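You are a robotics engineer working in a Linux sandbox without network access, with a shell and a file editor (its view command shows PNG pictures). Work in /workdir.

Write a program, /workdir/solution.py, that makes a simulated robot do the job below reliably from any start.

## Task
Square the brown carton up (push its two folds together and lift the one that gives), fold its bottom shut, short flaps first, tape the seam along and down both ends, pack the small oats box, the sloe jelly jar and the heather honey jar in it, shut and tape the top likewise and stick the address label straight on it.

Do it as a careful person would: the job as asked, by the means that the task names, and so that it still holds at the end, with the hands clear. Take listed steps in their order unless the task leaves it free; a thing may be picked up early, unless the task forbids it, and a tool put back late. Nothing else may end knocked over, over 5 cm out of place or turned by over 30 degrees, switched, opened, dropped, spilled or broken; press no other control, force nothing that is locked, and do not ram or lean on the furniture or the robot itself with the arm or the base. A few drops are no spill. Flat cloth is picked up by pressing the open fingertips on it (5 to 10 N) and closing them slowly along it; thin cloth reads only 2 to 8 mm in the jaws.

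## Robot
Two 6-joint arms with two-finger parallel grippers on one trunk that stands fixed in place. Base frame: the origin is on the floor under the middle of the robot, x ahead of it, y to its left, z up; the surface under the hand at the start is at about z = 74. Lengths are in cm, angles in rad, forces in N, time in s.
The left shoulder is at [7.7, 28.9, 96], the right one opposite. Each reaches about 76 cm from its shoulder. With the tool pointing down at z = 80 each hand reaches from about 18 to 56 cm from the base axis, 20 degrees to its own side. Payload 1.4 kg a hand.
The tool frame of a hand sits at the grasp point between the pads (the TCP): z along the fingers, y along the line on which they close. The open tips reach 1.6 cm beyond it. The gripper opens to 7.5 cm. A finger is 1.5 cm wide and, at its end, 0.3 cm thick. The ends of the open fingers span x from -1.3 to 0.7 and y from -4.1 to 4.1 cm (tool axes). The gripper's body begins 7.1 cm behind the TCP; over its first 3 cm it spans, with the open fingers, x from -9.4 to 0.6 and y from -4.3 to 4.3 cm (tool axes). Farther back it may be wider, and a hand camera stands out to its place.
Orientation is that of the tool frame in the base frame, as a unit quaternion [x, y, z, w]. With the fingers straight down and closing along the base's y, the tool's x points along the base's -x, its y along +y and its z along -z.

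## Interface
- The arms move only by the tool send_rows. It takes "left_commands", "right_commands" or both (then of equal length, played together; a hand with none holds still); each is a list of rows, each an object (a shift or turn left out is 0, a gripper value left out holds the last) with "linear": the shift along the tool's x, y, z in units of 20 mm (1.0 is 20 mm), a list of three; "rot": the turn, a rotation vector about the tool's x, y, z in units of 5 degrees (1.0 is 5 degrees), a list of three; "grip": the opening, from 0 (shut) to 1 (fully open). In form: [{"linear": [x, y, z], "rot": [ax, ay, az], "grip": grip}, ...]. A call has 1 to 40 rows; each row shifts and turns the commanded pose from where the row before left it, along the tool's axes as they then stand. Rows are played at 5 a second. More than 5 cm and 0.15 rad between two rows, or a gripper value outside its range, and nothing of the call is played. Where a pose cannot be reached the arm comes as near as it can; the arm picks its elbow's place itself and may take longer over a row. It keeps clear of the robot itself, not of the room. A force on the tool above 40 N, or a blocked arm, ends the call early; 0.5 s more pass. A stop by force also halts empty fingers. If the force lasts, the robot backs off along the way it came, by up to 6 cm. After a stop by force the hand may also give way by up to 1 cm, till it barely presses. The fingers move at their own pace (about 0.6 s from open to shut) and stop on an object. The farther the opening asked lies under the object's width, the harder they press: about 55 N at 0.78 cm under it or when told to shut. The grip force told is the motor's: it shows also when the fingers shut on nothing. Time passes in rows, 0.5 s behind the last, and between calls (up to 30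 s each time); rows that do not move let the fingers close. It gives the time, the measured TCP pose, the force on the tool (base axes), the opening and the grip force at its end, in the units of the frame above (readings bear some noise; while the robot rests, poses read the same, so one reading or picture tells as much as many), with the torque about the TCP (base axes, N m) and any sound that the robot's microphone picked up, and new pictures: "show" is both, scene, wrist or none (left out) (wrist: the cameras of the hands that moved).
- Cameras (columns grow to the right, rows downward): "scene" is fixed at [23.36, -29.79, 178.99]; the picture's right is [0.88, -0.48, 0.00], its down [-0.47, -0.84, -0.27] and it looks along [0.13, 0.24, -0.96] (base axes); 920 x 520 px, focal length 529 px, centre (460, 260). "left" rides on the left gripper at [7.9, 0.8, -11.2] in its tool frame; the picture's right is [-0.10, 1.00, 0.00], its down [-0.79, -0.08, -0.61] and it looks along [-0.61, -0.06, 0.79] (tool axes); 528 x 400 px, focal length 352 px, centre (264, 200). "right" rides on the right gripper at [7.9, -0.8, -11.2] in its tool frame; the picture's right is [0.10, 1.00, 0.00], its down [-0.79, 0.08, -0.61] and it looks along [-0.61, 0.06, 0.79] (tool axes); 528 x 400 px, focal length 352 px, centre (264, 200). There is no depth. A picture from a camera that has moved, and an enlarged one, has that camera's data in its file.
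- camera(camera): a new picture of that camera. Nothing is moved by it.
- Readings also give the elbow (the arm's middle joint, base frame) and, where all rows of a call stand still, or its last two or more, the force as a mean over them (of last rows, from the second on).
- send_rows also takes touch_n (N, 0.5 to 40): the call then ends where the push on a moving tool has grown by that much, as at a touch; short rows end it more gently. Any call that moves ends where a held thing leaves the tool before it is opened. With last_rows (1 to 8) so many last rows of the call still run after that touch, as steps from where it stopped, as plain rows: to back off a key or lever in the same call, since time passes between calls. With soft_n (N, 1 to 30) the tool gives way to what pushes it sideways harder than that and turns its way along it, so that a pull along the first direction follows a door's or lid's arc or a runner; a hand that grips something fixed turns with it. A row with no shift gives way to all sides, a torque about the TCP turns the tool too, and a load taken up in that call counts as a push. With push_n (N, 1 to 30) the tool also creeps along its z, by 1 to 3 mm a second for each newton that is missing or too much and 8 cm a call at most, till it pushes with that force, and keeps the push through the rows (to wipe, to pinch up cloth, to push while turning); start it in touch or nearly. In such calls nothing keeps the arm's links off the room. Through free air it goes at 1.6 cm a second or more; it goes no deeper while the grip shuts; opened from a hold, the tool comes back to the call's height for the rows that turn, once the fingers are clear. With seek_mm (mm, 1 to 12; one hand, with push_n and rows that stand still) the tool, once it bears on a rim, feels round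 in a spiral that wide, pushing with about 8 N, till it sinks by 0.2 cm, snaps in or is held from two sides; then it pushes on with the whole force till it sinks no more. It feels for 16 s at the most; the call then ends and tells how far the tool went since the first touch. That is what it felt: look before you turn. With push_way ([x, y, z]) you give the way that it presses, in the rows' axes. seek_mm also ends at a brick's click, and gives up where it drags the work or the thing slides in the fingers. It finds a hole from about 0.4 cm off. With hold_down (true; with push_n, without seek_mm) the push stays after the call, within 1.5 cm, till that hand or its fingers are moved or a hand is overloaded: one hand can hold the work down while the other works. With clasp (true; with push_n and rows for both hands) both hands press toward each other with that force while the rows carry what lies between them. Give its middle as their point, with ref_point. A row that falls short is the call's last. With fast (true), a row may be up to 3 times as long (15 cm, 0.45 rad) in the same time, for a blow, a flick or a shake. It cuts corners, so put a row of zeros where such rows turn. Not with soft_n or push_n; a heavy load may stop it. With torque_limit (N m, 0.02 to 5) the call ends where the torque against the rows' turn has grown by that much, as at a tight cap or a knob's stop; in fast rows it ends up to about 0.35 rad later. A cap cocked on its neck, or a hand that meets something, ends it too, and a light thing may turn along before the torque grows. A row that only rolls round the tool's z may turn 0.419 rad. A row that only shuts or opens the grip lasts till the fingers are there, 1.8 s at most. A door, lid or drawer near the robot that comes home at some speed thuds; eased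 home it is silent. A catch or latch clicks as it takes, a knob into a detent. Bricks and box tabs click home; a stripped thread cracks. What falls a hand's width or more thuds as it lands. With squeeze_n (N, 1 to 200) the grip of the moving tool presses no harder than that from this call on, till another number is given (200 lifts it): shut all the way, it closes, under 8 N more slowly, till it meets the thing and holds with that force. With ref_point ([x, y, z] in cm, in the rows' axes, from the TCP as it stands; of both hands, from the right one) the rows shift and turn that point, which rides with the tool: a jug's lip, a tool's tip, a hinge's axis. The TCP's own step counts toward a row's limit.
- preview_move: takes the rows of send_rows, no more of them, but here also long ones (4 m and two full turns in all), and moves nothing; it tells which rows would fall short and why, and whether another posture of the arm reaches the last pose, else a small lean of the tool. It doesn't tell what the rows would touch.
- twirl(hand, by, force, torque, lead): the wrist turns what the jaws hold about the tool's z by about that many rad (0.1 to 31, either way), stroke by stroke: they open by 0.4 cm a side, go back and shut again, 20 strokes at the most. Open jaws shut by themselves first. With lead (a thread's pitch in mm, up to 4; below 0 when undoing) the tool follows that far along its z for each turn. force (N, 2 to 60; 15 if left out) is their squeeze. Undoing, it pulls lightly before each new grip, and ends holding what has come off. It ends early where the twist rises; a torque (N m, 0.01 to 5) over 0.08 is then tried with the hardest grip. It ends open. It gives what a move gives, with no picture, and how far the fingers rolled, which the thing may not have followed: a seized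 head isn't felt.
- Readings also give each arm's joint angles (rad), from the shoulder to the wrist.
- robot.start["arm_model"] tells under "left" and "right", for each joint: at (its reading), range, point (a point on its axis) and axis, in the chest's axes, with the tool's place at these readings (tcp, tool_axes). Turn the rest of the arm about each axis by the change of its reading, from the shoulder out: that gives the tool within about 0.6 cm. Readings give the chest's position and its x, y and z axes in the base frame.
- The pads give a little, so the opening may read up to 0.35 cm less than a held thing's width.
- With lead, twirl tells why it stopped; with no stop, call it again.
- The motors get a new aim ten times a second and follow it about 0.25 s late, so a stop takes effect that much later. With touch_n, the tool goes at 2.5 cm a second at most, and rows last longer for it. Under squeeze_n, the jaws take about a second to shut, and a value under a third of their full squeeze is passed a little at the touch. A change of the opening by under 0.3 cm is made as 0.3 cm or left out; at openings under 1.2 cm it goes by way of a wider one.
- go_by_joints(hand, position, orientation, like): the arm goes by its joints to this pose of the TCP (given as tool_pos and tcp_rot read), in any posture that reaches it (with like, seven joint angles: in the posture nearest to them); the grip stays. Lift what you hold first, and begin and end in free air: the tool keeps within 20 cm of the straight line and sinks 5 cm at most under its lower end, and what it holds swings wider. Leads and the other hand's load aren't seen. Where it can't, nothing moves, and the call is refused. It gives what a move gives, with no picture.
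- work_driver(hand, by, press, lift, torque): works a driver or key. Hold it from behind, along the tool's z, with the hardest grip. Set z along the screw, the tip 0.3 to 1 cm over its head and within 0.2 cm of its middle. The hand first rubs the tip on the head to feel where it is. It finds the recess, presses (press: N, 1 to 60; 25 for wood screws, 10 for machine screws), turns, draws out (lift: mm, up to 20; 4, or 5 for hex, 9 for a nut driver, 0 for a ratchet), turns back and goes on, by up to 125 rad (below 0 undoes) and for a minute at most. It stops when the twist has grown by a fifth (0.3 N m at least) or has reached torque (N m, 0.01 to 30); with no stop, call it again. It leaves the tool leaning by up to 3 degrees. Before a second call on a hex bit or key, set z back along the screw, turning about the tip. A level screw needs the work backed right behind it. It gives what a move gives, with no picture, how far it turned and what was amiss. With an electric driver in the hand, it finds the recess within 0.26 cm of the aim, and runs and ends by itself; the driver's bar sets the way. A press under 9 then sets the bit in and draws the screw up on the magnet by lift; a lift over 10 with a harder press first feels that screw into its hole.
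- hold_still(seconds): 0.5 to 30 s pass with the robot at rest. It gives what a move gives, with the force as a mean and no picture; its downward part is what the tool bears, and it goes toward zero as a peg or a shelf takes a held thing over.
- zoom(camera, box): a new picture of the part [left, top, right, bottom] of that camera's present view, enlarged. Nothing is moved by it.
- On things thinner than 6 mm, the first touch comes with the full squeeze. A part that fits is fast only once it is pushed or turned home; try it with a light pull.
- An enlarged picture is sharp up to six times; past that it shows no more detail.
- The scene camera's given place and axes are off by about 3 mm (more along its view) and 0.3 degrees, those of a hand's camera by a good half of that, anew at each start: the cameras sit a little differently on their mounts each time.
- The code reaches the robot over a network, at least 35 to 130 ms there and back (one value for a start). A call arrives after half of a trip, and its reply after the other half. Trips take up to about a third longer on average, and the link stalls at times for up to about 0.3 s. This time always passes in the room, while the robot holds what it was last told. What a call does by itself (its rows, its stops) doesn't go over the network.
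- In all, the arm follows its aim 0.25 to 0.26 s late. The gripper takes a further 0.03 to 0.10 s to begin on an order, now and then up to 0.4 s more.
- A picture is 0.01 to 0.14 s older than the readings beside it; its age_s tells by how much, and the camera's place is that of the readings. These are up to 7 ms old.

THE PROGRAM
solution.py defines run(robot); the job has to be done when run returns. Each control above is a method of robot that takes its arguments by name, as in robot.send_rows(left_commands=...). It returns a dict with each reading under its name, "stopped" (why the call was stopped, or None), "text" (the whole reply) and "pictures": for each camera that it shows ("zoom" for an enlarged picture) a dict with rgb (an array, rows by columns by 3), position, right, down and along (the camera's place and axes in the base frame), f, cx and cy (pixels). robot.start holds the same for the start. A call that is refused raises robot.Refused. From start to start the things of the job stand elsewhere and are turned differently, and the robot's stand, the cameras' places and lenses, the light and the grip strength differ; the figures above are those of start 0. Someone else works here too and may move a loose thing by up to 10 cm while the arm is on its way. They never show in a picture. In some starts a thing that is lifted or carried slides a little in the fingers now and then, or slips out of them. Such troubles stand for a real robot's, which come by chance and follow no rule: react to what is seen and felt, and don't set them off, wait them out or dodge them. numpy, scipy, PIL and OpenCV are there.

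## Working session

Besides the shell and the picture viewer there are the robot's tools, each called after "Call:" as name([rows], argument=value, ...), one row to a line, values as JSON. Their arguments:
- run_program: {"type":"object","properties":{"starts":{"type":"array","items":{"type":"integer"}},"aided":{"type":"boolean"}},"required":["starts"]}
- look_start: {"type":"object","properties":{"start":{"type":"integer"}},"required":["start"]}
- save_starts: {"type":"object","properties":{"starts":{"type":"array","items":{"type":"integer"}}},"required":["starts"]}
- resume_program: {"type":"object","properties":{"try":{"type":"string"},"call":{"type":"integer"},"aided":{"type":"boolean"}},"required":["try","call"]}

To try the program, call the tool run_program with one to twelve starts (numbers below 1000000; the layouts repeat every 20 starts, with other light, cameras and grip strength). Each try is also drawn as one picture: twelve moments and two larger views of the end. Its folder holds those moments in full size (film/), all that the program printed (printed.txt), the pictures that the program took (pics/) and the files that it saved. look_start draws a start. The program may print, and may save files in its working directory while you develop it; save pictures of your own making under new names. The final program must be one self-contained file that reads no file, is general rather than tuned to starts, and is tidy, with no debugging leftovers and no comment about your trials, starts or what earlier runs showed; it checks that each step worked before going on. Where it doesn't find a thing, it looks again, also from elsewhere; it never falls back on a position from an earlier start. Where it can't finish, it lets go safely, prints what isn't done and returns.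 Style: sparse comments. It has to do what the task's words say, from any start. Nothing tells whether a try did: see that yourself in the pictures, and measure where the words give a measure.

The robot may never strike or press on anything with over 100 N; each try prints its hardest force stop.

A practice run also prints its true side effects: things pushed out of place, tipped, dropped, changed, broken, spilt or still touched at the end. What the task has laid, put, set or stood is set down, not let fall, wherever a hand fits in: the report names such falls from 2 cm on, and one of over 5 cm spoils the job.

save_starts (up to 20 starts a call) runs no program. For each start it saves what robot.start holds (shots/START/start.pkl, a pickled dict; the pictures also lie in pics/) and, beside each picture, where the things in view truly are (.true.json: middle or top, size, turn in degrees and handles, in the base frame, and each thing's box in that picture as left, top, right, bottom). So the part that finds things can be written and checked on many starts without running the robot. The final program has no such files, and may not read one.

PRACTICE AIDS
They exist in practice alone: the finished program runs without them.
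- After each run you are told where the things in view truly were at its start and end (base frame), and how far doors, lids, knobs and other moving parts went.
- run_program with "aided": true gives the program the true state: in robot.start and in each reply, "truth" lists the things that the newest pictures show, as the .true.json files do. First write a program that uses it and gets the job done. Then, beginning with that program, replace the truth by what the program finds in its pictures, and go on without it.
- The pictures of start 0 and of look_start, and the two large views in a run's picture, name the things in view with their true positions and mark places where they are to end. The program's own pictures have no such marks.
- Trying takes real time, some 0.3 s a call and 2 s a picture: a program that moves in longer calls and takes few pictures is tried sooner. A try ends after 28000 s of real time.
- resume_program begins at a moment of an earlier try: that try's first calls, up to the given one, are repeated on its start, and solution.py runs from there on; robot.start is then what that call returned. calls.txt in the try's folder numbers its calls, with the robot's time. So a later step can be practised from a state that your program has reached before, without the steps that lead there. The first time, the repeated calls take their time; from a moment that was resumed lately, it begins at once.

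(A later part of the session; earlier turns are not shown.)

```bash
cd /workdir/dev && cat s_open.py s_flaps.py
```

```text
# ---------------------------------------------------------------- squaring the carton up

FACING, STILTS, UPRIGHT = rad(-77), 12.6, 5.45
NOTCHES = 0.87, 1.0, 0.75
SHUT = dict.fromkeys(SIDE, 0)


def folds(flat):
    e, n = level(flat.a)
    front = flat.wall("front")[0] * [1, 1, 0] + TABLE * Z
    return front - LONG * e, front + (LONG + 2 * SHORT) * e, e, n


def swung(P, e, angle):
    """The right hand's pose once the fold that it pushes at P has swung up to this angle."""
    rise = lambda a: (2 * SHORT - min(1.5, (a - 2) / 40)) * (e * math.cos(rad(a)) + Z * math.sin(rad(a)))
    return tip(apply(P, TIP) + rise(angle) - rise(2), turn(np.cross(Z, e), rad(min(angle / 4, 12))) @ P[:3, :3])


def opening_hands(flat, blocks, edge):
    """The room and the first pose of each hand, whose fingertips have to rest on the table."""
    A, C, e, n = folds(flat)
    lefts, rights = [], []
    for aside, s, lean in itertools.product((0, -3.3, 3.3), (-1, 1), (0.5, 0.36)):
        cost = abs(aside) / 8 + 2 * (0.5 - lean)
        L, R = (tip(p + aside * n + 0.5 * Z, axes(k * lean * e - Z, x=s * n)) for p, k in ((A - 2 * e, 1), (C + 2.5 * e, -1)))
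        lefts.append((cost + max(0, edge + 2 - apply(L, TIP)[0]), [L, pose(1.5 * e) @ L, backed(L, 0, 6)]))
        rights.append((cost + max(0, edge + 2 - apply(R, TIP)[0]), [R, pose(-2.5 * e) @ swung(R, e, 55), pose(-2.5 * e) @ swung(R, e, 108)]))
    found = pick("left", lefts, blocks, opening=0.5), pick("right", rights, blocks, opening=1.5)
    return min(room - cost for room, (cost, _) in found), *(way[0] for _, (_, way) in found)


def best_place(carton, needs, effort):
    """Of the places to lay the carton, the one where the least of these measures of room is greatest."""
    here, angle, yaw = carton.wall("front")[0][:2], carton.angle, azimuth(carton.a)
    places = [(0.0, *here, yaw)]
    for x, y, k in itertools.product(np.arange(28, 58, 2.5), np.arange(-32.5, 1, 2.5), np.radians(np.arange(-108, -53, 9))):
        places.append((effort + math.dist(here, (x, y)) / 30 + abs(wrap(k - yaw)), x, y, k))
    best = -99.0, carton
    for cost, x, y, k in sorted(places):
        room, place = 1.5, lying((x, y), k, angle) if cost else carton
        if room - cost <= best[0]:
            break
        for need in needs:
            if room - cost > best[0]:
                room = min(room, need(place))
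        if room - cost > best[0]:
            best = room - cost, place
    print('   place', round(best[0], 1), best[1].wall('front')[0][:2], round(deg(azimuth(best[1].a))), best[1] is carton)  #D
    return best[1]


def laid(carton):
    return on_table((*carton.wall("front")[0][:2], azimuth(carton.a)))


def raising(carton, goal, foot, tilt, roll, slant):
    """Poses and openings of the right hand as it takes the upper flap and stands the carton up on its far end."""
    a, n = level(carton.a)
    edge = carton.wall("back")[0] + (HINGE["back"] + FLAP) * carton.u + BOARD / 2 * Z + 1 * a
    length, high = HINGE["back"] + FLAP + foot, edge[2] - TABLE
    start = edge + length * n - high * Z
    end = goal.wall("front")[0] * [1, 1, 0] + TABLE * Z + (start - carton.wall("front")[0]) @ a * goal.a
    spin, peak = wrap(azimuth(goal.a) - azimuth(a)), deg(math.atan2(length - 4, high))

    def grasp(s, up, pitch, opening, deep=4.0, off=0.0, lift=0.0):
        a, n = level(turn(Z, s * spin) @ carton.a)
        up, pitch = rad(up), rad(pitch)
        at = start + s * (end - start) + (high * math.sin(up) - length * math.cos(up)) * n + (length * math.sin(up) + high * math.cos(up) + lift) * Z
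        z, over = n * math.cos(pitch) - Z * math.sin(pitch), n * math.sin(pitch) + Z * math.cos(pitch)
        return tip(at + deep * z + (opening / 2 - off) * over, axes(z - math.tan(rad(slant)) * a, y=roll * over))
    openings = [min(OPENING, 4 * math.tan(rad(tilt * k)) + 0.9) for k in (1, 0.75, 0.5, 0.25, 0)]
    reach = [grasp(0, 0, tilt, OPENING, deep, 2.3) for deep in (-2.5, 1)]
    scoop = [grasp(0, tilt * k / 4, tilt, w) for k, w in enumerate(openings)]
    peak = max(peak, tilt + 2)
    lift = [grasp(0.1, peak, peak, 0, lift=1), grasp(1, peak, peak, 0, lift=1), grasp(1, peak + 4, peak + 2, 0, lift=-0.5),
            grasp(1, 76, 70, 0, lift=-0.5), grasp(1, 90, 80, 0, lift=-0.3)]
    return reach, scoop, openings, lift


def raising_hand(carton, goal, foot, blocks):
    variants = []
    for tilt, roll, slant in itertools.product((45, 55), (1, -1), (0, 20, -20)):
        plan = raising(carton, goal, foot, tilt, roll, slant)
        variants.append(((tilt - 45) / 30 + abs(slant) / 60, plan[0] + plan[1][::4] + plan[3][:2], plan))
    return pick("right", variants, blocks, opening=6.0)


class Opener(Seer):
    def fixed(self):
        return self.around(*GOODS)

    def site(self, x, y):
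        """The nearest place where the carton has room to stand and turn."""
        grid = sorted(itertools.product(np.arange(self.edge + 8.5, 52, 0.5), np.arange(-30, 1, 0.5)), key=lambda p: math.dist(p, (x, y)))
        return vec(*next((p for p in grid if clearance(vec((*p, TABLE + 6, 15.5), (*p, TABLE + 20, 15.5)), self.fixed()) > 0), grid[0]))

    def lying_room(self, place, blocks):
        return min(clearance(place.cloud(), blocks), place.wall("front")[0][0] - self.edge - 6)

    def flat_spot(self, blocks, effort=0.8):
        """Where the flat carton leaves the hands room to open it."""
        return best_place(self.carton, [lambda c: self.lying_room(c, blocks) + 0.5, lambda c: opening_hands(c, blocks, self.edge)[0]], effort)

    def raising_spot(self, tube, hands):
        """Where to these hands can take the opened carton, so that it can be stood up."""
        blocks, goal = self.around(), standing(self.bench, FACING, STILTS, tube.angle)
        carrying = lambda c: min(margin(h, laid(c) @ inv(laid(tube)) @ T, blocks) for h, way in hands.items() for T in way)
        return best_place(tube, [lambda c: self.lying_room(c, blocks), carrying, lambda c: raising_hand(c, goal, STILTS, blocks)[0]], 0.4)

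    def drag(self, goal):
        (A, _, e, _), (A2, _, e2, _) = folds(self.carton), folds(goal)
        spin = wrap(azimuth(e2) - azimuth(e))

        def at(hand, s, along, lean, up):
            way, n = level(turn(Z, s * spin) @ e)
            middle = A + 18 * e + s * (A2 + 18 * e2 - A - 18 * e)
            return ease(hand, tip(middle + along * way + up * Z, axes(-Z + lean * way + 0.1 * n, x=-n)))
        paths = {}
        for h, along, lean in (("left", -11, 0.35), ("right", 11, -0.1)):
            variants = [(abs(d) / 10, [at(h, s, along + d * SIDE[h], lean, 1) for s in np.linspace(0, 1, 5)]) for d in (0, 3, -3)]
            paths[h] = pick(h, variants, self.around())[1][1]
        self.approach(**{h: backed(p[0], 0, 4) for h, p in paths.items()}, grips=SHUT)
        self.move(**{h: [backed(p[0], 0, 1), pushing(h, p[0], -6 * Z)] for h, p in paths.items()}, speed=8)
        pull = {h: 2.5 * (p[-1] - p[0])[:3, 3] / max(2, gap(p[0], p[-1])[0]) for h, p in paths.items()}
        self.move(**{h: [pushing(h, T, pull[h] - 6 * Z) for T in p] for h, p in paths.items()}, speed=7)
        self.move(**{h: [pushing(h, self.at(h), -2 * Z), ease(h, backed(self.at(h), 0, 5))] for h in SIDE}, speed=8)
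        self.carton = goal
        self.park()
        self.look(loose=3.0, bend=0.01)

    def push_open(self, notch):
        """On each hand one fingertip rests on the table, which sets the other one's corner at the height of the notch in its fold.
        Both push, and the right one lifts."""
        A, C, e, n = folds(self.carton)
        _, L, R = opening_hands(self.carton, self.around(), self.edge)
        gauge = lambda T, height: height / abs(T[2, 1]) - 0.65
        self.approach(left=backed(L, 0, 5), right=backed(R, 0, 5), grips={"left": gauge(L, 0.35), "right": gauge(R, notch)}, squeeze_n=200)
        self.move(left=[backed(L, 0, 0.8), pushing("left", backed(L, 0, -0.3), -4 * Z)], right=[backed(R, 0, 0.8), pushing("right", backed(R, 0, -0.3), -4 * Z)], speed=4)
        along = lambda hand: apply(self.at(hand), TIP) @ e
        span = lambda: along("right") - along("left")
        L, R = (pose(way * e + (self.at(h)[2, 3] - T[2, 3]) * Z) @ T for h, T, way in (("left", L, 1.5), ("right", R, -2.2)))
        show(self, 'table')  #D
        for force in (3, 7):
            self.move(left=pushing("left", L, force * e - 5 * Z), right=pushing("right", R, -force * e - 4 * Z), speed=5)
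            L, R = (pose((along(h) - apply(T, TIP) @ e) * e) @ T for h, T in (("left", L), ("right", R)))
            print('   touch', round(span(), 1), apply(self.at('right'), TIP), apply(self.at('left'), TIP))  #D
        before = span()

        def press(steps, moves=None):
            line = lambda a: unit(2 * LONG * e + 2 * SHORT * (e * math.cos(rad(a)) + Z * math.sin(rad(a))))
            steps = list(zip(steps, moves or [np.eye(4)] * len(steps)))
            self.move(left=[pushing("left", D @ L, D[:3, :3] @ (F * e - min(6, F - 1) * Z)) for (a, F), D in steps], speed=7,
                      right=[pushing("right", D @ swung(R, e, a), -F * D[:3, :3] @ line(a)) for (a, F), D in steps])
            print('   open', round(before - span(), 1), apply(self.at('right'), TIP), apply(self.at('left'), TIP))  #D
        press([(0, 11), (4, 14), (10, 21), (18, 14), (28, 9), (42, 6)])
        tube, moved = lying(apply(L, TIP) + (LONG + 0.5) * e + ((A - apply(L, TIP)) @ n) * n, azimuth(e), rad(42)), np.eye(4)
        if 1.2 < before - span() < 8 and self.at("right")[2, 3] > R[2, 3] + 5:
            press([(68, 4), (90, 3), (108, 3)])
            goal = self.raising_spot(tube, {"left": [L, backed(L, 3, 3)], "right": [swung(R, e, 108)]})
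            moves = [blend(laid(tube), laid(goal), s) @ inv(laid(tube)) for s in np.linspace(0, 1, 6)]
            if goal is not tube:
                press([(105, 3.2)] * 6, moves)
            tube, moved = goal, moves[-1]
        P, e = self.at("right"), tube.a
        self.move(left=[moved @ backed(L, 1, 1.5), moved @ backed(L, 3, 5)], right=[ease("right", pose(d * e + up * Z) @ P) for d, up in ((7, 2.5), (15, 3))], speed=10)
        self.carton = tube
        self.park()
        self.look(*(lying(tube.wall("front")[0], azimuth(e), rad(a)) for a in (42, 20, 2, 65)), loose=3.0, shear=0.2, bend=0.02)

    def stand_up(self, goal, foot):
        before = self.carton
        room, (_, _, (reach, scoop, openings, lift)) = raising_hand(before, goal, foot, self.around())
        print('   stand room', round(room, 1))  #D
        self.approach(right=reach[0], grips={"right": OPENING})
        self.go("right", [reach[1], scoop[0]], speed=8)
        path = [blend(A, B, s) for A, B in zip(scoop, scoop[1:]) for s in (0.25, 0.5, 0.75, 1)]
        self.play({"right": path}, {"right": np.interp(np.arange(1, 17) / 4, range(5), openings)})
        self.jaws("right", 0, squeeze_n=25)
        show(self, 'pinch', ('right',))  #D
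        self.go("right", [ease("right", T) for T in lift], speed=8)
        self.carton = goal
        self.let_go("right", opening=5)
        self.park("right")

    def let_go(self, *hands, opening=3.0):
        self.play({h: [self.at(h)] * 2 for h in hands}, dict.fromkeys(hands, opening))
        self.move(**{h: ease(h, backed(self.aim[h], 4.5)) for h in hands}, speed=10)


# ---------------------------------------------------------------- folding an end shut

CREASE = {"left": 34, "right": 34, "front": 54, "back": 54}
ACROSS = {"left": "right", "right": "left", "front": "back", "back": "front"}


def touching(p, R, push):
    """Tool pose whose shut fingertips just meet a surface at p, pushing along `push`."""
    k = R.T @ unit(push)
    return tip(p, R, vec(-0.3 + 0.9 * np.clip(3 * k[0], -1, 1), 0.3 * np.clip(3 * k[1], -1, 1), 1.6))


def leaning(carton, hand, tilt):
    """Fingers down, camera toward the robot, and the hand leant to its own side."""
    return axes(-Z + math.tan(rad(tilt)) * SIDE[hand] * carton.a, x=-carton.b)


def on_flap(carton, name, along, r, angle, off=0.0):
    """A place on the flap's outer face and the way to push there."""
    middle, way, inward, _ = carton.wall(name)
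    f = rad(angle)
    push = inward * math.cos(f) - carton.u * math.sin(f)
    return middle + HINGE[name] * carton.u + along * way + r * (carton.u * math.cos(f) + inward * math.sin(f)) - (BOARD + off) * push, push


def raking(carton, hand, last, blocks, other=None):
    """The start, and the poses, ways to push and forces, of fingertips that fold a short flap in to this angle.
    They push beside the front flap, or the carton would shear."""
    inward, name, variants = carton.wall(hand)[2], hand + " flap", []
    arc = (42, 6.2), (62, 5.9), (80, 5.5), (100, 5.1), (min(last, 128), 4.7), (last, 4.4)
    flaps = [block(*carton.but(**{hand: rad(a)}).panels()[name]) for a, _ in arc]
    for tilt, lean, roll in itertools.product((-2, 6, 14, 22), (-8, 0, 8, 18), (-60, -30, 0, 30, 60)):
        R = turn(carton.a, rad(lean)) @ leaning(carton, hand, tilt) @ turn(Z, rad(roll))
        way = [touching(p, turn(np.cross(Z, inward), rad(max(0, a - 135) / 3)) @ R, push) for a, r in arc for p, push in [on_flap(carton, hand, -4.5, r, a)]]
        cramped = max(0, -min(clearance(balls(hand, way[k])[TIPS:], [flaps[k]]) for k in (0, 2, 5)))
        start = touching(on_flap(carton, hand, -4.5, 4.8, 0, 2.0)[0], R, inward)
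        variants.append((cramped + abs(tilt - 6) / 80 + abs(lean) / 80 + abs(roll) / 100, way + [start]))
    room, (cost, (*way, start)) = pick(hand, variants, blocks + carton.blocks(name), other=other)
    print('   rake', hand, round(room, 1), round(cost, 1))  #D
    while clearance(balls(hand, start)[:-LINKS], [block(*carton.panels()[name])]) < 1.5:
        start = pose(-0.5 * inward) @ start
    return start, [(T, on_flap(carton, hand, 0, r, max(30, a - 12))[1], CREASE[hand] * min(1.25, 0.6 + a / 200) / r) for T, (a, r) in zip(way, arc)]


def pinching(carton, name, along, tilt, roll, deep=3.4):
    middle, way, inward, _ = carton.wall(name)
    p = middle + (HINGE[name] + FLAP - deep) * carton.u + along * way - BOARD / 2 * inward
    return tip(p, axes(-carton.u + math.tan(rad(tilt)) * way, x=roll * way))


def shearing_hands(now, spot, blocks):
    upright = standing(now.o, azimuth(now.a), STILTS, now.angle)
    states = [upright.but(blend(upright.T, spot.T, s), a) for s, a in ((0, now.angle), (0.5, rad(65)), (1, rad(90)), (1, rad(120)), (1, rad(148)))]
    rooms, holds = [], {}
    for h, name, places in (("left", "front", (-8.8, -7.5, -6)), ("right", "right", (0, -2, 2))):
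        variants = []
        for tilt, roll, along in itertools.product((12, 24, 36, 44), (1, -1), places):
            way = [pinching(c, name, along, tilt, roll) for c in states]
            cramped = max(0, 1.0 + 0.1 - margin(h, way[0], upright.blocks(name + " flap", name), 4.5))
            if holds:
                cramped += max(0, 1 - between(balls("left", holds["left"][-1]), balls(h, way[-1])))
            variants.append((abs(tilt - 24) / 60 + abs(along - places[0]) / 10 + cramped, way))
        room, (cost, holds[h]) = pick(h, variants, blocks)
        rooms.append(room - cost)
    return rooms + [min(between(balls("left", A), balls("right", B)) for A, B in zip(*holds.values()))], holds


PLOUGH = (22, 5.6, 0, 5), (42, 5.8, 0, 7.5), (58, 5.7, 0.15, 8.5), (75, 5.0, 0.55, 10.5), (91, 4.3, 1, 15)
HOOK = ((30, 30, BOARD, 4.6, 0), (50, 48, BOARD, 4.6, 2), (47, 28, 1.8, 5.3, 5.5), (61, 20, 2.4, 5.6, 8), (73, 10, 3.0, 5.5, 10), (83, -3, 3.7, 5.3, 12),
        (91, -3, 4.5, 5.2, 19))


def astride(carton, name, along, tilt, roll, angle, lean, opening, r):
    """Tool pose with the outer fingertip on a flap and the inner one beyond its edge."""
    _, way, inward, _ = carton.wall(name)
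    up, across = (carton.u * math.cos(rad(a)) + inward * math.sin(rad(a)) for a in (lean, lean + 90))
    return tip(on_flap(carton, name, along, r, angle)[0] + opening / 2 * across, axes(math.tan(rad(tilt)) * way - up, x=roll * way))


def back_hand(carton, blocks, deep):
    variants, flap = [], carton.blocks("back", "right flap")
    for tilt, roll, along, lean in itertools.product((-33, -22, -10, 0, 12), (1, -1), (5.7,) if deep else (3, 5), (0,) if deep else (0, 10, 20)):
        steps = (deg(carton.flaps['back']), lean, BOARD, 4.6), (0, 0, 4.0, -0.2) if deep else (lean, lean, BOARD, 4.6), *(step[:4] for step in HOOK)
        way = [astride(carton, "back", along + 2 * (roll > 0 and not deep), tilt, roll, *step) for step in steps]
        cramped = deep * max(0, -clearance(balls("right", way[1], 4.0)[2 * len(FINGER):], flap))
        variants.append((abs(tilt + 22) / 60 + lean / 25 + along / 20 + 2 * cramped, way[1:], way))
    return pick("right", variants, blocks, opening=3.0)


def front_hand(carton, blocks, other):
    sweep = [block(*carton.but(back=rad(a)).panels()["back flap"]) for a in (25, 45, 65)]
    variants = []
    for along, tilt, (first, last), roll in itertools.product((-3, -5, -7), (33, 42), ((0, 35), (8, 35), (0, 45), (0, 25)), (0, -20)):
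        at = lambda s: turn(carton.a, rad(first + s * (last - first))) @ leaning(carton, "left", tilt) @ turn(Z, -s * rad(roll))
        way = [touching(p, at(s), push) for a, r, s, _ in PLOUGH for p, push in [on_flap(carton, "front", along, r, a)]]
        start = touching(on_flap(carton, "front", along, 5.8, deg(carton.flaps["front"]), 3.2)[0], at(0), carton.b)
        cramped = max(0, 0.8 - clearance(balls("left", way[-1]), sweep))
        variants.append((cramped + abs(along) / 15 + tilt / 60 + first / 15 + last / 100, [start] + way))
    return pick("left", variants, blocks, other=other)


def flaring_hand(carton, hand, name, along, most, blocks, other):
    """A fingertip bends the flap outward from within."""
    _, way, inward, _ = carton.wall(name)
    variants = []
    for tilt, lean, roll in itertools.product((0, 15, -15, 30, -30, 42, -42), (0, 10, -10, 22), (1, -1)):
        R = axes(math.tan(rad(tilt)) * way - math.tan(rad(lean)) * inward - Z, x=roll * way)
        steps = []
        for angle, r, off in ((0, 5.6, 2.5), (most / 3, 5.6, 0), (2 * most / 3, 5.4, 0), (most, 5.2, 0)):
            p, push = on_flap(carton, name, along, r, angle, -BOARD - off)
            steps.append((touching(p, R, -push), -push * (0 if off else (0.45 - angle / 110) * CREASE[name] / r)))
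        variants.append((abs(tilt) / 60 + abs(lean) / 40, [T for T, _ in steps] + [backed(steps[0][0], 0, 3)], steps))
    return pick(hand, variants, blocks + carton.blocks(name + " flap", name), other=other)


class Folder(Opener):
    def flare(self):
        """Bends the short flaps outward, to make room for the hand."""
        ways = {h: flaring_hand(self.carton, h, h, -2.5, -55, self.around(), None)[1][2] for h in SIDE}
        self.approach(**{h: ease(h, backed(way[0][0], 0, 4)) for h, way in ways.items()}, grips=SHUT)
        self.move(**{h: [pushing(h, T, force) for T, force in way] for h, way in ways.items()}, speed=8)
        self.move(**{h: [way[1][0], ease(h, backed(way[0][0], 0, 4))] for h, way in ways.items()}, speed=10)

    def spread(self):
        """Bends the long flaps outward, or the short ones would catch on them."""
        carton = self.carton
        room, (_, _, way) = flaring_hand(carton, "right", "back", 5, -25, self.around(), None)
        self.pinch("left", np.vstack([balls("right", T) for T, _ in way]))
        held = self.at("left")
        hinge = carton.wall("front")[0] + HINGE["front"] * carton.u
        bent = lambda angle: ease("left", pose(hinge, turn(carton.a, rad(angle))) @ pose(-hinge) @ held)
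        self.travel(right=ease("right", backed(way[0][0], 0, 4)), grips={"right": 0})
        self.move(right=[pushing("right", T, force) for T, force in way], speed=8,
                  left=[pushing("left", bent(7 * k), -force * [1, 1, 0] - 2 * Z) for k, (_, force) in enumerate(way)])
        self.move(right=[way[1][0], ease("right", backed(way[0][0], 0, 4))], left=bent(7), speed=10)
        self.let_go("left")
        self.park()

    def shear(self, spot):
        """Both hands work the creases past square, so that the carton stays square."""
        room, holds = shearing_hands(self.carton, spot, self.around())
        print('   shear', np.round(room, 1))  #D
        self.approach(**{h: ease(h, backed(way[0], 4.5)) for h, way in holds.items()}, grips={"left": 4.5, "right": 4.5})
        self.move(**{h: way[0] for h, way in holds.items()}, speed=8)
        self.move(**{h: way[0] for h, way in holds.items()}, rest=2, grips=SHUT, squeeze_n=25)
        up = lambda T: backed(T, 0, 0.8)
        self.move(**{h: [up(T) for T in way] for h, way in holds.items()}, speed=10)
        self.move(**{h: [up(way[3]), up(way[2]), way[2]] for h, way in holds.items()}, speed=10)
        self.carton = spot
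        self.let_go("left", "right")

    def pinch(self, hand, other):
        """Takes hold of the front flap, clear of the balls that the other hand will sweep."""
        carton = self.carton
        variants = [(abs(tilt - 25) / 60 + abs(along - 8) / 8, [pinching(carton, "front", -SIDE[hand] * along, SIDE[hand] * tilt, roll)])
                    for tilt in (0, 10, 20, 32, 44) for roll in (1, -1) for along in (9, 7.5, 6, 4.5)]
        room, (_, (T,)) = pick(hand, variants, self.around() + carton.blocks("front", "front flap"), opening=4.5, other=other)
        print('   pinch', round(room,1))  #D
        self.approach(**{hand: ease(hand, backed(T, 4.5))}, grips={hand: 4.5})
        self.go(hand, T, speed=8)
        self.jaws(hand, 0, squeeze_n=25)
        if not 0.12 < self.width(hand) < 0.8: print('   ! pinch width', self.width(hand))  #D

    def rake(self, most, holder=None):
        """Folds short flaps in to these angles, past level so that they stay down. Tells which of them went along."""
        carton, ways, swept = self.carton, {}, None
        for hand, last in most.items():
            ways[hand] = raking(carton, hand, last, self.around(), swept)
            swept = np.vstack([balls(hand, T) for T, _, _ in ways[hand][1]])
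        if holder:
            self.pinch(holder, swept)
        held = holder and self.at(holder)
        self.approach(**{h: ease(h, way[0]) for h, way in ways.items()}, grips=dict.fromkeys(ways, 0))
        moved = self.carton.T @ inv(carton.T)
        aside = {h: self.miss(h, moved @ way[0]) @ carton.b for h, way in ways.items()}
        more, brace, drift = dict.fromkeys(ways, 0.0), np.zeros(3), np.zeros(3)
        goal = lambda h, k: pose(drift + aside[h] * carton.b) @ moved @ ways[h][1][k][0]
        self.move(**{h: ease(h, pose(aside[h] * carton.b) @ moved @ way[0]) for h, way in ways.items()})
        if PEEK: self.peek()  #D
        for k in range(6):
            push = {h: way[1][k][1] for h, way in ways.items()}
            for _ in range(3):
                force = {h: (way[1][k][2] + more[h]) * push[h] for h, way in ways.items()}
                aims = {h: pushing(h, goal(h, k), force[h]) for h in ways}
                if holder:
                    aims[holder] = pushing(holder, held, brace - sum(force.values()) * [1, 1, 0] - 2 * Z)
                self.move(**aims, speed=10)
                if holder:
                    drift = -self.miss(holder, held) * [1, 1, 0]
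                lag = {h: self.miss(h, goal(h, k)) @ push[h] for h in ways}
                aside = {h: np.clip(0.5 * (aside[h] + self.miss(h, goal(h, k)) @ carton.b), -1, 1) for h in ways}
                print('   lag', k, *[round(v, 1) for v in (*lag.values(), *aside.values())], drift[:2].round(1))  #D
                if PEEK and _ == 0: self.peek()  #D
                more, brace = {h: np.clip(more[h] + 1.5 * lag[h], 0, 4) for h in ways}, 0.6 * brace - drift
                if max(lag.values()) < 0.8:
                    break
            if max(lag.values()) > 2.5:
                break
        back = {h: [goal(h, i) for i in range(min(k, 4), 0, -1)] or [ways[h][0]] for h in ways}
        self.move(**{h: way + [ease(h, backed(way[-1], 0, 4))] for h, way in back.items()}, **{holder: held} if holder else {}, speed=15)
        done = [h for h in most if k == 5 and -2.8 < lag[h] < 1.5]
        self.carton = self.carton.but(**{h: rad(min(88, 0.6 * (most[h] - 11))) for h in done})
        if holder:
            self.let_go(holder)
        return done

    def fold_long(self):
        """The right hand stands astride the back flap and keeps the short flap under it down;
        the left ploughs the front flap down with its sloped side and keeps it there."""
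        carton, fixed = self.carton, self.around()
        deep = carton.flaps["right"] < rad(84)
        room, (_, _, back) = back_hand(carton, fixed, deep)
        print('   back', round(room, 1))  #D
        room, (_, front) = front_hand(carton, fixed, np.vstack([balls("right", T, 4 if deep else 3) for T in back[1:]]))
        print('   front', round(room, 1))  #D
        self.travel(left=ease("left", pose(-3 * carton.a - carton.b) @ front[0]), grips={"left": 0})
        self.travel(right=ease("right", backed(back[0], 4.5)), grips={"right": 4.5})
        self.go("right", back[0], speed=8)
        down = -(9 if deep else 2) * Z
        if deep:
            self.go("right", [blend(back[0], back[1], 0.4), pushing("right", back[1], down)], grip=4.0, speed=6)
        else:
            self.go("right", back[1], grip=0, rest=3, squeeze_n=25)
        self.go("left", ease("left", front[0]), speed=10)
        for T, (a, r, _, force) in zip(front[1:], PLOUGH):
            force = force * on_flap(carton, "front", 0, r, max(45, a - 5))[1]
            self.move(left=pushing("left", T, force), right=pushing("right", back[1], down - force * [1, 1, 0]), speed=8)
            if PEEK and a in (22, 91): self.peek()  #D
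        if deep:
            self.go("right", back[0], speed=8)
            self.jaws("right", 0, squeeze_n=25)
            if PEEK: self.peek(); print('      miss', self.miss('right', back[0]), self.force('right'), self.width('right'))  #D
        for T, (a, lean, opening, r, force) in zip(back[2:], HOOK):
            force = force * on_flap(carton, "back", 0, r, a - 5)[1]
            self.move(left=pushing("left", front[-1], -15 * Z - 0.3 * force * [1, 1, 0]), right=pushing("right", T, force), grips={"right": opening if opening > 1 else 0}, speed=8)
            if PEEK: self.peek(); print('      miss', self.miss('right', T), self.force('right'), self.width('right'))  #D
        self.carton = carton.but(**dict.fromkeys(HINGE, math.pi / 2))

    def hold_shut(self, along, force=19):
        """The left hand's open fingers press both long flaps down."""
        carton = self.carton
        variants = [(abs(tilt - 30) / 40, [astride(carton, "front", along, tilt, -1, 90, 0, 5.0, 5.0)]) for tilt in (20, 30, 40)]
        room, (_, (shut,)) = pick("left", variants, self.around(), opening=5.0, other=self.cloud("right"))
        print('   hold', round(room, 1))  #D
        self.travel(left=backed(shut, 0, 3), grips={"left": 5.0})
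        self.go("left", [backed(shut, 0, 0.5), pushing("left", shut, -force * Z)], speed=8)

    def lift_off(self, hand):
        self.go(hand, [pushing(hand, self.at(hand), -3 * Z), ease(hand, backed(self.at(hand), 0, 4))], speed=10)
```

```bash
cd /workdir/dev && cat s_carry.py s_tape.py s_pack.py s_label.py
```

```text
# ---------------------------------------------------------------- carrying things

GOODS = {"oats": vec(9, 5, 3.6), "sloe": vec(5.2, 5.2, 6.2), "honey": vec(5.2, 5.2, 6.2)}
ROLLER, WHEEL, WEIGHT = vec(22.9, -3.35, 2.9), 1.25, vec(11, 1, 2.9)
GRIP = pose((4.5, 0, 2.0), axes(vec(math.sin(rad(18)), 0, -math.cos(rad(18))), x=X))
GUN = vec((-4.5, 0, 2.9, 1.7), (-1.5, 0, 2.9, 1.7), (12.8, 2.6, 2.9, 3.0),
          *[(12.8 + 3.3 * math.cos(a), 2.6 + 3.3 * math.sin(a), w, 2.1) for a in np.radians(np.arange(0, 360, 45)) for w in (1.7, 4.1)],
          *[(u, v, w, 1.3) for u, v in ((23.2, -3.35), (20.5, -1.5), (18, -2.5)) for w in (1.2, 4.6)])
OATS, POT = vec(*[(x, y, 1.8, 2.0) for x in (-2.9, 0, 2.9) for y in (-0.8, 0.8)]), vec((0, 0, 2.2, 2.7), (0, 0, 4.0, 2.7))
# The balls that a thing fills, its width in the jaws, the squeeze, its weight and where that acts.
LOADS = {"oats": (OATS, 5.0, 15, 1.5, 1.8 * Z), "sloe": (POT, 4.9, 25, 1.5, 3 * Z), "honey": (POT, 4.9, 25, 1.5, 3 * Z), "gun": (GUN, 2.4, 200, 5.0, WEIGHT)}


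def holding(name, tilt, roll=0):
    """The tool's pose in the frame of one of the goods."""
    return tip((0, 0, GOODS[name][2] - 2.3), turn(X, rad(roll)) @ turn(Y, rad(tilt)) @ DOWN, vec(-0.5, 0, 1.4))


def turns_of(name):
    return [pose(R=turn(Z, rad(k))) for k in {"oats": (0, 180), "gun": (0,)}.get(name, range(0, 360, 15))]


class Carrier(Folder):
    def grasp(self, hand, name, x, holds, blocks):
        """Of (cost, hold) pairs, the best for the thing at x: its room, its turn about the thing and the hold."""
        variants = []
        for (cost, hold), spin in itertools.product(holds, turns_of(name)):
            T = on_table(x) @ spin @ hold
            variants.append((cost + abs(solve(hand, T)[0][5]) / 4, [T, backed(T, 3.5, 1.5)], spin, hold))
        room, (_, _, spin, hold) = pick(hand, variants, blocks, opening=OPENING if name in GOODS else 6.0)
        return room, spin, hold

    def bear(self, hand, name, hold):
        cloud, _, _, weight, centre = LOADS[name]
        self.held[hand] = name, hold
        self.load[hand], self.weight[hand] = np.column_stack([apply(inv(hold), cloud[:, :3]), cloud[:, 3]]), [(weight * Z, apply(inv(hold), centre))]

    def unload(self, hand):
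        self.held[hand], self.load[hand], self.weight[hand] = None, (), ()

    def take(self, hand, name, holds, true_hold=None):
        """Picks a thing up. A `true_hold` is what the shutting jaws turn it to."""
        _, width, squeeze, _, _ = LOADS[name]
        for _ in range(4):
            before = self.places[name]
            room, spin, hold = self.grasp(hand, name, before, holds, self.around(name) + self.carton.blocks())
            print('   take', name, round(room, 1))  #D
            self.travel(**{hand: ease(hand, backed(on_table(before) @ spin @ hold, 4, 3))}, grips={hand: OPENING})
            self.find(name, hand)
            x = self.places[name]
            x[2] = before[2] + (wrap(x[2] - before[2], math.pi if name == "oats" else 2 * math.pi) if len(turns_of(name)) < 3 else 0)
            if math.dist(x[:2], before[:2]) < 2 and abs(x[2] - before[2]) < 0.2:
                break
        else:
            raise Amiss(f"the {name} does not lie still")
        T = on_table(x) @ spin @ hold
        self.go(hand, ease(hand, backed(T, 3.5, 1.5)), speed=10)
        self.settle(hand, ease(hand, backed(T, 3.5, 1.5)), tries=1)
        self.go(hand, pose(T[:3, 3] - backed(T, 3.2, 1.3)[:3, 3]) @ self.aim[hand], speed=8)
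        self.settle(hand, T)
        self.jaws(hand, 0, squeeze_n=squeeze)
        show(self, 'gripped', (hand,))  #D
        if abs(self.width(hand) - width) > 0.8:
            raise Amiss(f"the {name} is not in the jaws")
        self.taken = self.at(hand)
        self.bear(hand, name, hold if true_hold is None else true_hold)
        del self.things[name], self.places[name]
        self.go(hand, [self.bearing(hand, T), self.bearing(hand, ease(hand, backed(T, 0, 5)))], speed=8)

    def check_hold(self, hand):
        """Sees how the thing sits in the jaws now."""
        name, hold = self.held[hand]
        layer, parts = LOOKS[name][:2]
        view, tool = self.view(hand), self.at(hand)
        slid = lambda x: pose(x[:3], Rotation.from_rotvec(x[3:]).as_matrix()) @ inv(hold)
        x, doubt, share = fit([view], lambda x: [(tool @ slid(x) @ frame, size) for frame, size in parts], np.zeros(6),
                              (1, 0.2, 1, 0.02, 0.15 if name == "gun" else 0.08, 0.02), layer, (2, 1.2, 0.7, 0.4))
        print('   in hand', name, x[:3], np.degrees(x[3:]).round(1), round(share, 2))  #D
        if share > 0.3:
            self.bear(hand, name, inv(slid(x)))
        return self.held[hand][1]

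    def put(self, hand, x):
        """Sets what the hand holds down on the table."""
        name, hold = self.held[hand]
        self.travel(**{hand: ease(hand, backed(on_table(x) @ hold, 0, 7))})
        T = ease(hand, on_table(x) @ self.check_hold(hand))
        self.go(hand, self.bearing(hand, backed(T, 0, 1.5)), speed=7)
        self.settle(hand, backed(T, 0, 1.5), tries=1)
        self.shift(hand, -1.8 * Z, speed=4)
        self.go(hand, backed(T, 0, -0.3), speed=4)
        self.jaws(hand, min(OPENING, self.width(hand) + 3))
        self.unload(hand)
        self.note(name, vec(*x))
        self.go(hand, ease(hand, backed(T, 4, 3)), speed=10)
        self.find(name, hand)


# ---------------------------------------------------------------- taping

def gun_at(p, way, slope):
    """The gun with its roller at p; its handle leans by `slope` the way that it goes."""
    u, v = -Z * math.cos(rad(slope)) - way * math.sin(rad(slope)), Z * math.sin(rad(slope)) - way * math.cos(rad(slope))
    return tip(p, np.column_stack([u, v, np.cross(u, v)]), ROLLER)


class Taper(Carrier):
    cradle = None

    def wielding(self, gun, force=0 * Z):
        hold = self.held["right"][1]
        roller = apply(inv(hold), ROLLER)
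        return self.bearing("right", ease("right", gun @ hold, roller), (force, roller))

    def take_gun(self):
        """Where the wrist can't turn as far as the handle lies, the jaws turn the gun the rest of the way."""
        about = lambda k: pose(GRIP[:3, 3], turn(Z, rad(k)) @ GRIP[:3, :3])
        self.take("right", "gun", [(abs(k) / 12, about(k)) for k in range(0, 29, 4)], GRIP)
        found = self.taken @ inv(GRIP)
        if self.cradle is None or gap(found, self.cradle)[0] > 2.5:
            self.cradle = found

    def put_gun(self):
        self.put("right", (*self.cradle[:2, 3], azimuth(self.cradle[:3, 0])))

    def roll(self, *steps):
        """Takes the roller through (along, up, slope, force along, force up) steps."""
        c = self.carton
        self.go("right", [self.wielding(gun_at(c.o + a * c.a + u * c.u + self.aside * c.b, -c.a, slope), fa * c.a + fu * c.u) for a, u, slope, fa, fu in steps], speed=4)
        roller = apply(inv(c.T) @ self.at("right") @ inv(self.held["right"][1]), ROLLER)
        self.aside = np.clip(self.aside - 0.6 * roller[1], -1.5, 1.5)
        self.report_gun(roller)  #D
        return roller

    def stroke(self):
        """Tapes up the right end and along the seam, while the left hand holds the carton till the tape does."""
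        c, top, end = self.carton, HINGE["front"] + BOARD + WHEEL, LONG + BOARD + WHEEL
        low, self.aside = top - WHEEL - 5.8, 0.0
        self.travel(right=ease("right", gun_at(c.o + (end + 6) * c.a + low * c.u, -c.a, -8) @ self.held["right"][1]))
        self.check_hold("right")
        self.carton = self.glance(loose=1.0, bend=0.02) or c
        self.roll((end + 2, low, -8, 0, 0))
        self.roll((end, low, -8, -5, 0), (end, top - 1.5, -8, -5, 0.5))
        self.roll((end, top + 0.35, -8, -1.5, 0.5), (end - 1.3, top + 0.35, -6, -1, -0.5), (10, top, -3, -1, -5), (4, top, 5, -1, -6))
        self.lift_off("left")
        self.park("left")
        self.roll((-8, top, 5, -0.3, -6))
        self.roll((-8, top + 4, 3, 0, 0), (-8, top + 12, 0, 0, 0))

    def taped(self):
        """Whether tape lies down the right end and along the top."""
        c, top = self.carton, HINGE["front"] + BOARD
        views, found = self.views_of(c.o + 5 * c.a, 36), []
        for normal, places in ((c.a, [(LONG + BOARD, top - d) for d in (1, 2, 3)]), (c.u, [(a, top) for a in range(-5, 10, 2)])):
            for a, u in places:
                points = c.o + a * c.a + u * c.u + np.outer((-1.2, 1.2, -5, 5), c.b)
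                steps = []
                for view in views:
                    uv, facing = project(view.pic, points), unit(view.eye - points[0]) @ normal
                    if facing > 0.25 and view.clear(uv, (points - view.eye) @ view.pic["along"]).all():
                        steps.append(view.read("warm", uv) @ (0.5, 0.5, -0.5, -0.5))
                found.append(max(steps, default=np.nan))
        print('   tape', np.round(found, 1))  #D
        return np.sum(np.less(found[:3], 0.12)) < 2 and np.sum(np.less(found[3:], 0.12)) < 2


# ---------------------------------------------------------------- turning the carton

def spinning_hands(carton, spot, by, blocks):
    """Two fingertips that turn the carton from opposite walls as they take it to the spot."""
    states = [carton.but(pose(carton.o + s * (vec(*spot[:2], carton.o[2]) - carton.o), turn(Z, s * by) @ carton.T[:3, :3])) for s in np.linspace(0, 1, 7)]
    plans = []
    for walls in itertools.permutations(HINGE, 2):
        if ACROSS[walls[0]] != walls[1]:
            continue
        rooms, ways = [], {}
        for hand, name in zip(SIDE, walls):
            variants = []
            for roll, tilt, lean in itertools.product((1, -1), (0.2, 0.45, 0.7), (0, 0.45, -0.45)):
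                way = []
                for c in states:
                    middle, _, inward, half = c.wall(name)
                    along = np.cross(inward, Z)
                    p = middle + math.copysign(half - 2, by) * along + 2.8 * Z - BOARD * inward
                    way.append((touching(p, axes(tilt * inward + lean * along - Z, x=roll * along), inward), inward))
                cramped = max(0, 1.2 - margin(hand, way[0][0], worked=carton.blocks()))
                variants.append((tilt + abs(lean) + cramped, [T for T, _ in way[::2]], way))
            room, (cost, _, ways[hand]) = pick(hand, variants, blocks)
            rooms.append(room - cost)
        rooms += [between(balls("left", A), balls("right", B)) - 1.5 for (A, _), (B, _) in zip(*ways.values())]
        plans.append((min(rooms), ways, states[-1]))
    return max(plans, key=lambda plan: plan[0])


def tumbled(carton, spot, s):
    """The carton part of the way through a quarter turn that takes its top away from the robot."""
    c = carton.but(pose(carton.o + s * (vec(*spot[:2], carton.o[2]) - carton.o), turn(carton.a, -s * math.pi / 2) @ carton.T[:3, :3]))
    return c.but(pose((TABLE + BOARD / 2 - c.cloud()[:, 2].min()) * Z) @ c.T)


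def clasping_hands(carton, spot, blocks):
    """Fingertips on the end walls, at places from which the carton hangs a quarter turn on."""
    parts = np.linspace(0, 1, 7)
    states, rooms, ways = [tumbled(carton, spot, s) for s in parts], [], {}
    pivot = vec(0, -4.4, -1.8)
    for hand in SIDE:
        inward, variants = SIDE[hand] * carton.a, []
        for slope, middle, roll in itertools.product((25, 35, 45), range(-30, 16, 15), (0, 45, 135, 180, -45, -135)):
            way = []
            for c, s in zip(states, parts):
                down = turn(carton.a, rad(middle - 50 * (s - 0.5))) @ -Z
                R = axes(math.cos(rad(slope)) * inward + math.sin(rad(slope)) * down, x=np.cross(inward, down)) @ turn(Z, rad(roll))
                way.append(touching(apply(c.T, pivot) - (LONG + BOARD) * inward, R, inward))
            cramped = max(0, 1.6 - min(margin(hand, way[k], worked=states[k].blocks()) for k in (0, 6)))
            variants.append((slope / 60 + abs(middle) / 100 + abs(math.sin(rad(roll))) + cramped, way[::2], way))
        room, (cost, _, ways[hand]) = pick(hand, variants, blocks)
        rooms.append(room - cost)
    return min(rooms), ways, states[-1]


class Turner(Taper):
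    def tumble(self, spot):
        room, ways, after = clasping_hands(self.carton, spot, self.around())
        print('   tumble', round(room, 1))  #D
        inward = {h: SIDE[h] * self.carton.a for h in SIDE}
        off = lambda h, T, up=0: ease(h, pose(up * Z - 2.5 * inward[h]) @ T)
        hold = lambda h, T, up, lift=0.7: pushing(h, ease(h, backed(T, 0, up)), 11 * inward[h] + lift * Z)
        self.approach(**{h: off(h, way[0], 2) for h, way in ways.items()}, grips=SHUT)
        self.move(**{h: [off(h, way[0]), way[0], hold(h, way[0], 0, 0)] for h, way in ways.items()}, speed=7)
        self.move(**{h: [hold(h, T, 1.0) for T in way] for h, way in ways.items()}, speed=8, spin=0.4)
        self.move(**{h: [hold(h, way[-1], -1.2, 0), backed(way[-1], 0, -0.5), off(h, way[-1]), off(h, way[-1], 3)] for h, way in ways.items()}, speed=7)
        self.carton = after
        self.park()

    def spin(self, spot, by):
        room, ways, after = spinning_hands(self.carton, spot, by, self.around())
        print('   spin', round(deg(by)), round(room, 1))  #D
        self.approach(**{h: ease(h, pose(4 * Z - 2 * way[0][1]) @ way[0][0]) for h, way in ways.items()}, grips=SHUT)
        self.move(**{h: [pose(-2 * way[0][1]) @ way[0][0]] + [pushing(h, T, 0.8 * inward) for T, inward in way] for h, way in ways.items()}, speed=8)
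        self.move(**{h: [ease(h, pose(up * Z - 2.5 * way[-1][1]) @ way[-1][0]) for up in (0, 5)] for h, way in ways.items()}, speed=10)
        self.look(after, loose=3.0, bend=0.02)


# ---------------------------------------------------------------- packing

BERTHS = {"oats": (1.5, 4.2), "sloe": (6.6, -3.4), "honey": (-0.4, -3.4)}
FLOOR = -4.5


def stowing(carton, name, blocks):
    """For the best holds that get the thing to its berth: the cost, and the berth with the lean that keeps the hand off the flaps."""
    (a, b), found = BERTHS[name], []
    for tilt in (0, -8, -16, -24, -32):
        variants, hold = [], holding(name, tilt)
        for lean in (6, 9, 12, 15, 18):
            berth = carton.T @ pose((a, b, FLOOR + GOODS[name][1] / 2 * math.sin(rad(lean))), turn(X, math.copysign(rad(lean), b)))
            variants.append((lean / 60, [berth @ pose(d * Z) @ hold for d in (0, 3, 6)], berth))
        room, (cost, _, berth) = pick("left", variants, blocks + carton.blocks(), opening=5.0)
        found.append((abs(tilt) / 90 + cost + 1 - room, hold, berth))
    return [f for f in found if f[0] < min(f[0] for f in found) + 0.4]


class Packer(Turner):
    def in_way(self, name, x, swept, carton):
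        """By how much a thing at x lacks room: from the carton's way, or for the hand that is to pack it."""
        lack = 1.5 - clearance(swept, [block(*part) for part in lay(x, LOOKS[name][3])])
        if lack > 0:
            return lack
        holds = [(cost, hold) for cost, hold, _ in self.holds[name]]
        return 1.0 - self.grasp("left", name, x, holds, self.around(name) + carton.blocks())[0]

    def make_room(self, flat):
        """Sets goods aside that are in the way of the work, or where they could not be packed from."""
        carton = standing(self.dock, FACING, UPRIGHT).but(left=-0.5, right=-0.5)
        self.holds = {name: stowing(carton, name, self.fixed()) for name in GOODS}
        swept = [flat.but(blend(self.carton.T, flat.T, s)).cloud() for s in (0.3, 0.65, 1)] if flat is not self.carton else []
        swept += [balls("left", opening_hands(flat, self.fixed(), self.edge)[1])[:-LINKS]]
        swept += [vec((*p, TABLE + 4, 15)) for p in (self.bench, self.dock, (self.bench + flat.wall("front")[0][:2]) / 2)]
        swept = np.vstack(swept)
        for name in sorted(GOODS, key=lambda name: -self.places[name][1]):
            x = self.places[name]
            if self.in_way(name, x, swept, carton) <= 0:
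                continue
            holds = [(abs(tilt) / 40 + abs(roll) / 10, holding(name, tilt, roll)) for tilt in (0, -16, 16, -32, 30, -45) for roll in (0, 8, -8, 15, -15)]
            places = [vec(*p) for p in itertools.product(np.arange(max(22, self.edge + 5), 62, 2.5), np.arange(5, self.end - 4, 2.5))]
            room, spin, hold = self.grasp("left", name, x, holds, self.around(name) + self.carton.blocks())
            for p in sorted(places, key=lambda p: math.dist(p, x[:2]) + math.dist(p, (34, 24))):
                if clearance(vec((*p, TABLE + 3, 7.0)), self.around(name) + self.carton.blocks()) < 0:
                    continue
                turns = [vec(*p, k) for k in np.radians(np.arange(-180, 180, 20))]
                room, (_, _, goal) = pick("left", [(abs(solve("left", on_table(t) @ hold)[0][5]), [on_table(t) @ hold], t) for t in turns], self.around(name), opening=OPENING)
                if room > 1 and self.in_way(name, goal, swept, carton) <= 0:
                    print('   move', name, x, goal)  #D
                    self.take("left", name, [(0, hold)])
                    self.put("left", goal)
                    break
            else: print('   ! no place for', name)  #D

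    def stow(self, name):
        options = stowing(self.carton, name, self.around(name))
        self.take("left", name, [(cost, hold) for cost, hold, _ in options])
        cost, hold, berth = next(o for o in options if o[1] is self.held["left"][1])
        berth = inv(self.carton.T) @ berth
        down = lambda shift, hold: [ease("left", self.carton.T @ pose(shift) @ berth @ pose(d * Z) @ hold, inv(hold)[:3, 3]) for d in (18.5, 14, 10, 7, 3, 0)]
        self.travel(left=down(0 * Z, hold)[0])
        print('   stow', name, round(cost, 1))  #D
        for a, b in ((0, 0), (-0.8, 0.6), (0.8, 0.6), (-1.5, -0.6)):
            hold = self.check_hold("left")
            self.look(hands=["right"], loose=1.0, bend=0.02)
            way = down(vec(a, b * np.sign(berth[1, 3]), 0), hold)
            self.go("left", [self.bearing("left", W) for W in way[:4]], speed=8)
            for now, then in zip(way[3:], way[4:]):
                self.settle("left", now, tries=1)
                self.go("left", then @ inv(now) @ self.aim["left"], speed=5)
            self.shift("left", -0.7 * Z, speed=4)
            short = self.at("left")[2, 3] - way[-1][2, 3]
            print('   short of the floor', round(short, 2), self.miss('left', way[-1]))  #D
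            if PEEK: self.peek()  #D
            if short < 1.0:
                self.go("left", self.at("left"), grip=self.width("left") + 1.3, rest=2)
                self.unload("left")
                return self.go("left", way[-2:0:-1], speed=10)
            self.go("left", [self.bearing("left", W) for W in way[-2::-1]], speed=10)
        raise Amiss(f"the {name} does not go down into the carton")


# ---------------------------------------------------------------- the label

LABEL, NIP, DROOP, PATCH = vec(11.4, 7.6, 0.02), 1.5, rad(40), -2.6


def nipping(p, way):
    return tip(p, axes(way * math.cos(rad(30)) - Z * math.sin(rad(30)), x=np.cross(way, Z)))


class Labeller(Packer):
    def take_label(self):
        def grasp(x):
            way = heading(x[2])
            return nipping(apply(on_table(x), (NIP - LABEL[0] / 2, 0, 7.5)), way), way
        for _ in range(4):
            before = self.places["label"]
            T, way = grasp(before)
            near = pose(Z - 4 * way) @ T
            self.travel(left=ease("left", backed(near, 0, 3)), grips={"left": 5.0})
            self.go("left", near, speed=8)
            self.settle("left", near, tries=1)
            self.find("label", "left")
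            if np.abs((self.places["label"] - before) * (1, 1, 10)).max() < 2:
                break
            self.rise(5, ["left"])
        T, way = grasp(self.places["label"])
        self.go("left", pose(-2.5 * way) @ T, grip=3.0, speed=5)
        self.go("left", T, speed=4)
        self.settle("left", T, tries=1, within=0.4)
        self.jaws("left", 0, squeeze_n=20)
        show(self, 'nipped', ('left',))  #D
        T = self.at("left")
        self.go("left", [ease("left", pose(up * Z - back * way) @ T) for back, up in ((1, 1.5), (3, 3), (6, 5), (10, 8))], speed=4)

    def label_in_hand(self, way):
        """How far the label reaches beyond the fingertips, how far it lies aside and how it is turned; None if it isn't there."""
        p = apply(self.at("left"), TIP)
        shape = lambda x: [(pose(p + x[3] * Z, turn(Z, azimuth(way)) @ turn(Y, x[4]) @ turn(Z, x[2])) @ pose((x[0] - LABEL[0] / 2, x[1], 0)), LABEL)]
        x, doubt, share = fit(self.views_of(p + 4 * way, 36, []), shape, (LABEL[0] - NIP, 0, 0, 0, DROOP), (0.7, 1, 0.15, 0.3, 0.2), "white", (2, 1.2, 0.7, 0.4))
        print('   label in hand', x, round(share, 2), doubt)  #D
        return x[:3] if share > 0.25 else None

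    def lay_label(self):
        """The far end goes down first; a right fingertip holds it while the left hand draws off."""
        c, top = self.carton, HINGE["front"] + BOARD
        at = lambda a, up, b=0.0: c.o + a * c.a + (b + PATCH) * c.b + (top + up) * Z
        reach, aside, skew = LABEL[0] - NIP, 0.0, 0.0

        def arc(angle):
            way = turn(Z, -skew) @ c.a
            return ease("left", nipping(at(LABEL[0] / 2 - reach * math.cos(rad(angle)), reach * math.sin(rad(angle)) + 0.4, -aside), way))
        self.travel(left=ease("left", backed(arc(45), 0, 4)))
        self.settle("left", ease("left", backed(arc(45), 0, 4)), tries=1)
        seen = self.label_in_hand(level(self.at("left")[:3, 2])[0])
        if seen is None:
            raise Amiss("the label is not in the fingers")
        reach, aside, skew = seen
        c = self.look(hands=["right"], loose=1.0, bend=0.01)
        for angle in (52, 42, 32, 20, 10, 0):
            self.go("left", arc(angle) @ inv(self.at("left")) @ self.aim["left"], speed=4)
        R = leaning(c, "right", 25)
        dab = lambda a, b, up, force=0: pushing("right", touching(at(a, up, b), R, -Z), -force * Z)
        self.travel(right=dab(3.5, 0, 4), grips={"right": 0})
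        self.go("right", [dab(3.5, 0, 0.5), dab(3.5, 0, 0, 6), dab(3.5, 0, 1.5), dab(0.5, 0, 1.5), dab(0.5, 0, 0, 6)], speed=5)
        self.go("left", backed(self.aim["left"], 0, 0.5), grip=1.3, rest=3)
        self.go("left", [pose(up * Z - back * c.a) @ self.aim["left"] for back, up in ((4, 0), (9, 4))], speed=4)
        self.park("left")
        way = [dab(0.5, 0, 1.5)]
        for a, b in ((-2, 0), (-4.6, -2.4), (-4.6, 2.4), (0, 2.4), (0, -2.4), (4.6, -2.4), (4.6, 2.4)):
            way += [dab(a, b, 1.8), dab(a, b, 0, 6), dab(a, b, 1.8)]
        self.go("right", way + [dab(4.6, 2.4, 5)], speed=7)
        self.park("right")

    def label_on_top(self):
        """The label's place on the carton's top and its turn from the seam, or None."""
        c = self.look(bend=0.01)
        shape = lambda x: [(c.T @ pose((x[0], x[1], HINGE["front"] + BOARD), turn(Z, x[2])), LABEL)]
        x, _, share = fit(self.views, shape, (0, PATCH, 0), (3, 3, 0.3), "white")
        print('   label on top', x, round(share, 2))  #D
        return x if share > 0.35 else None
```

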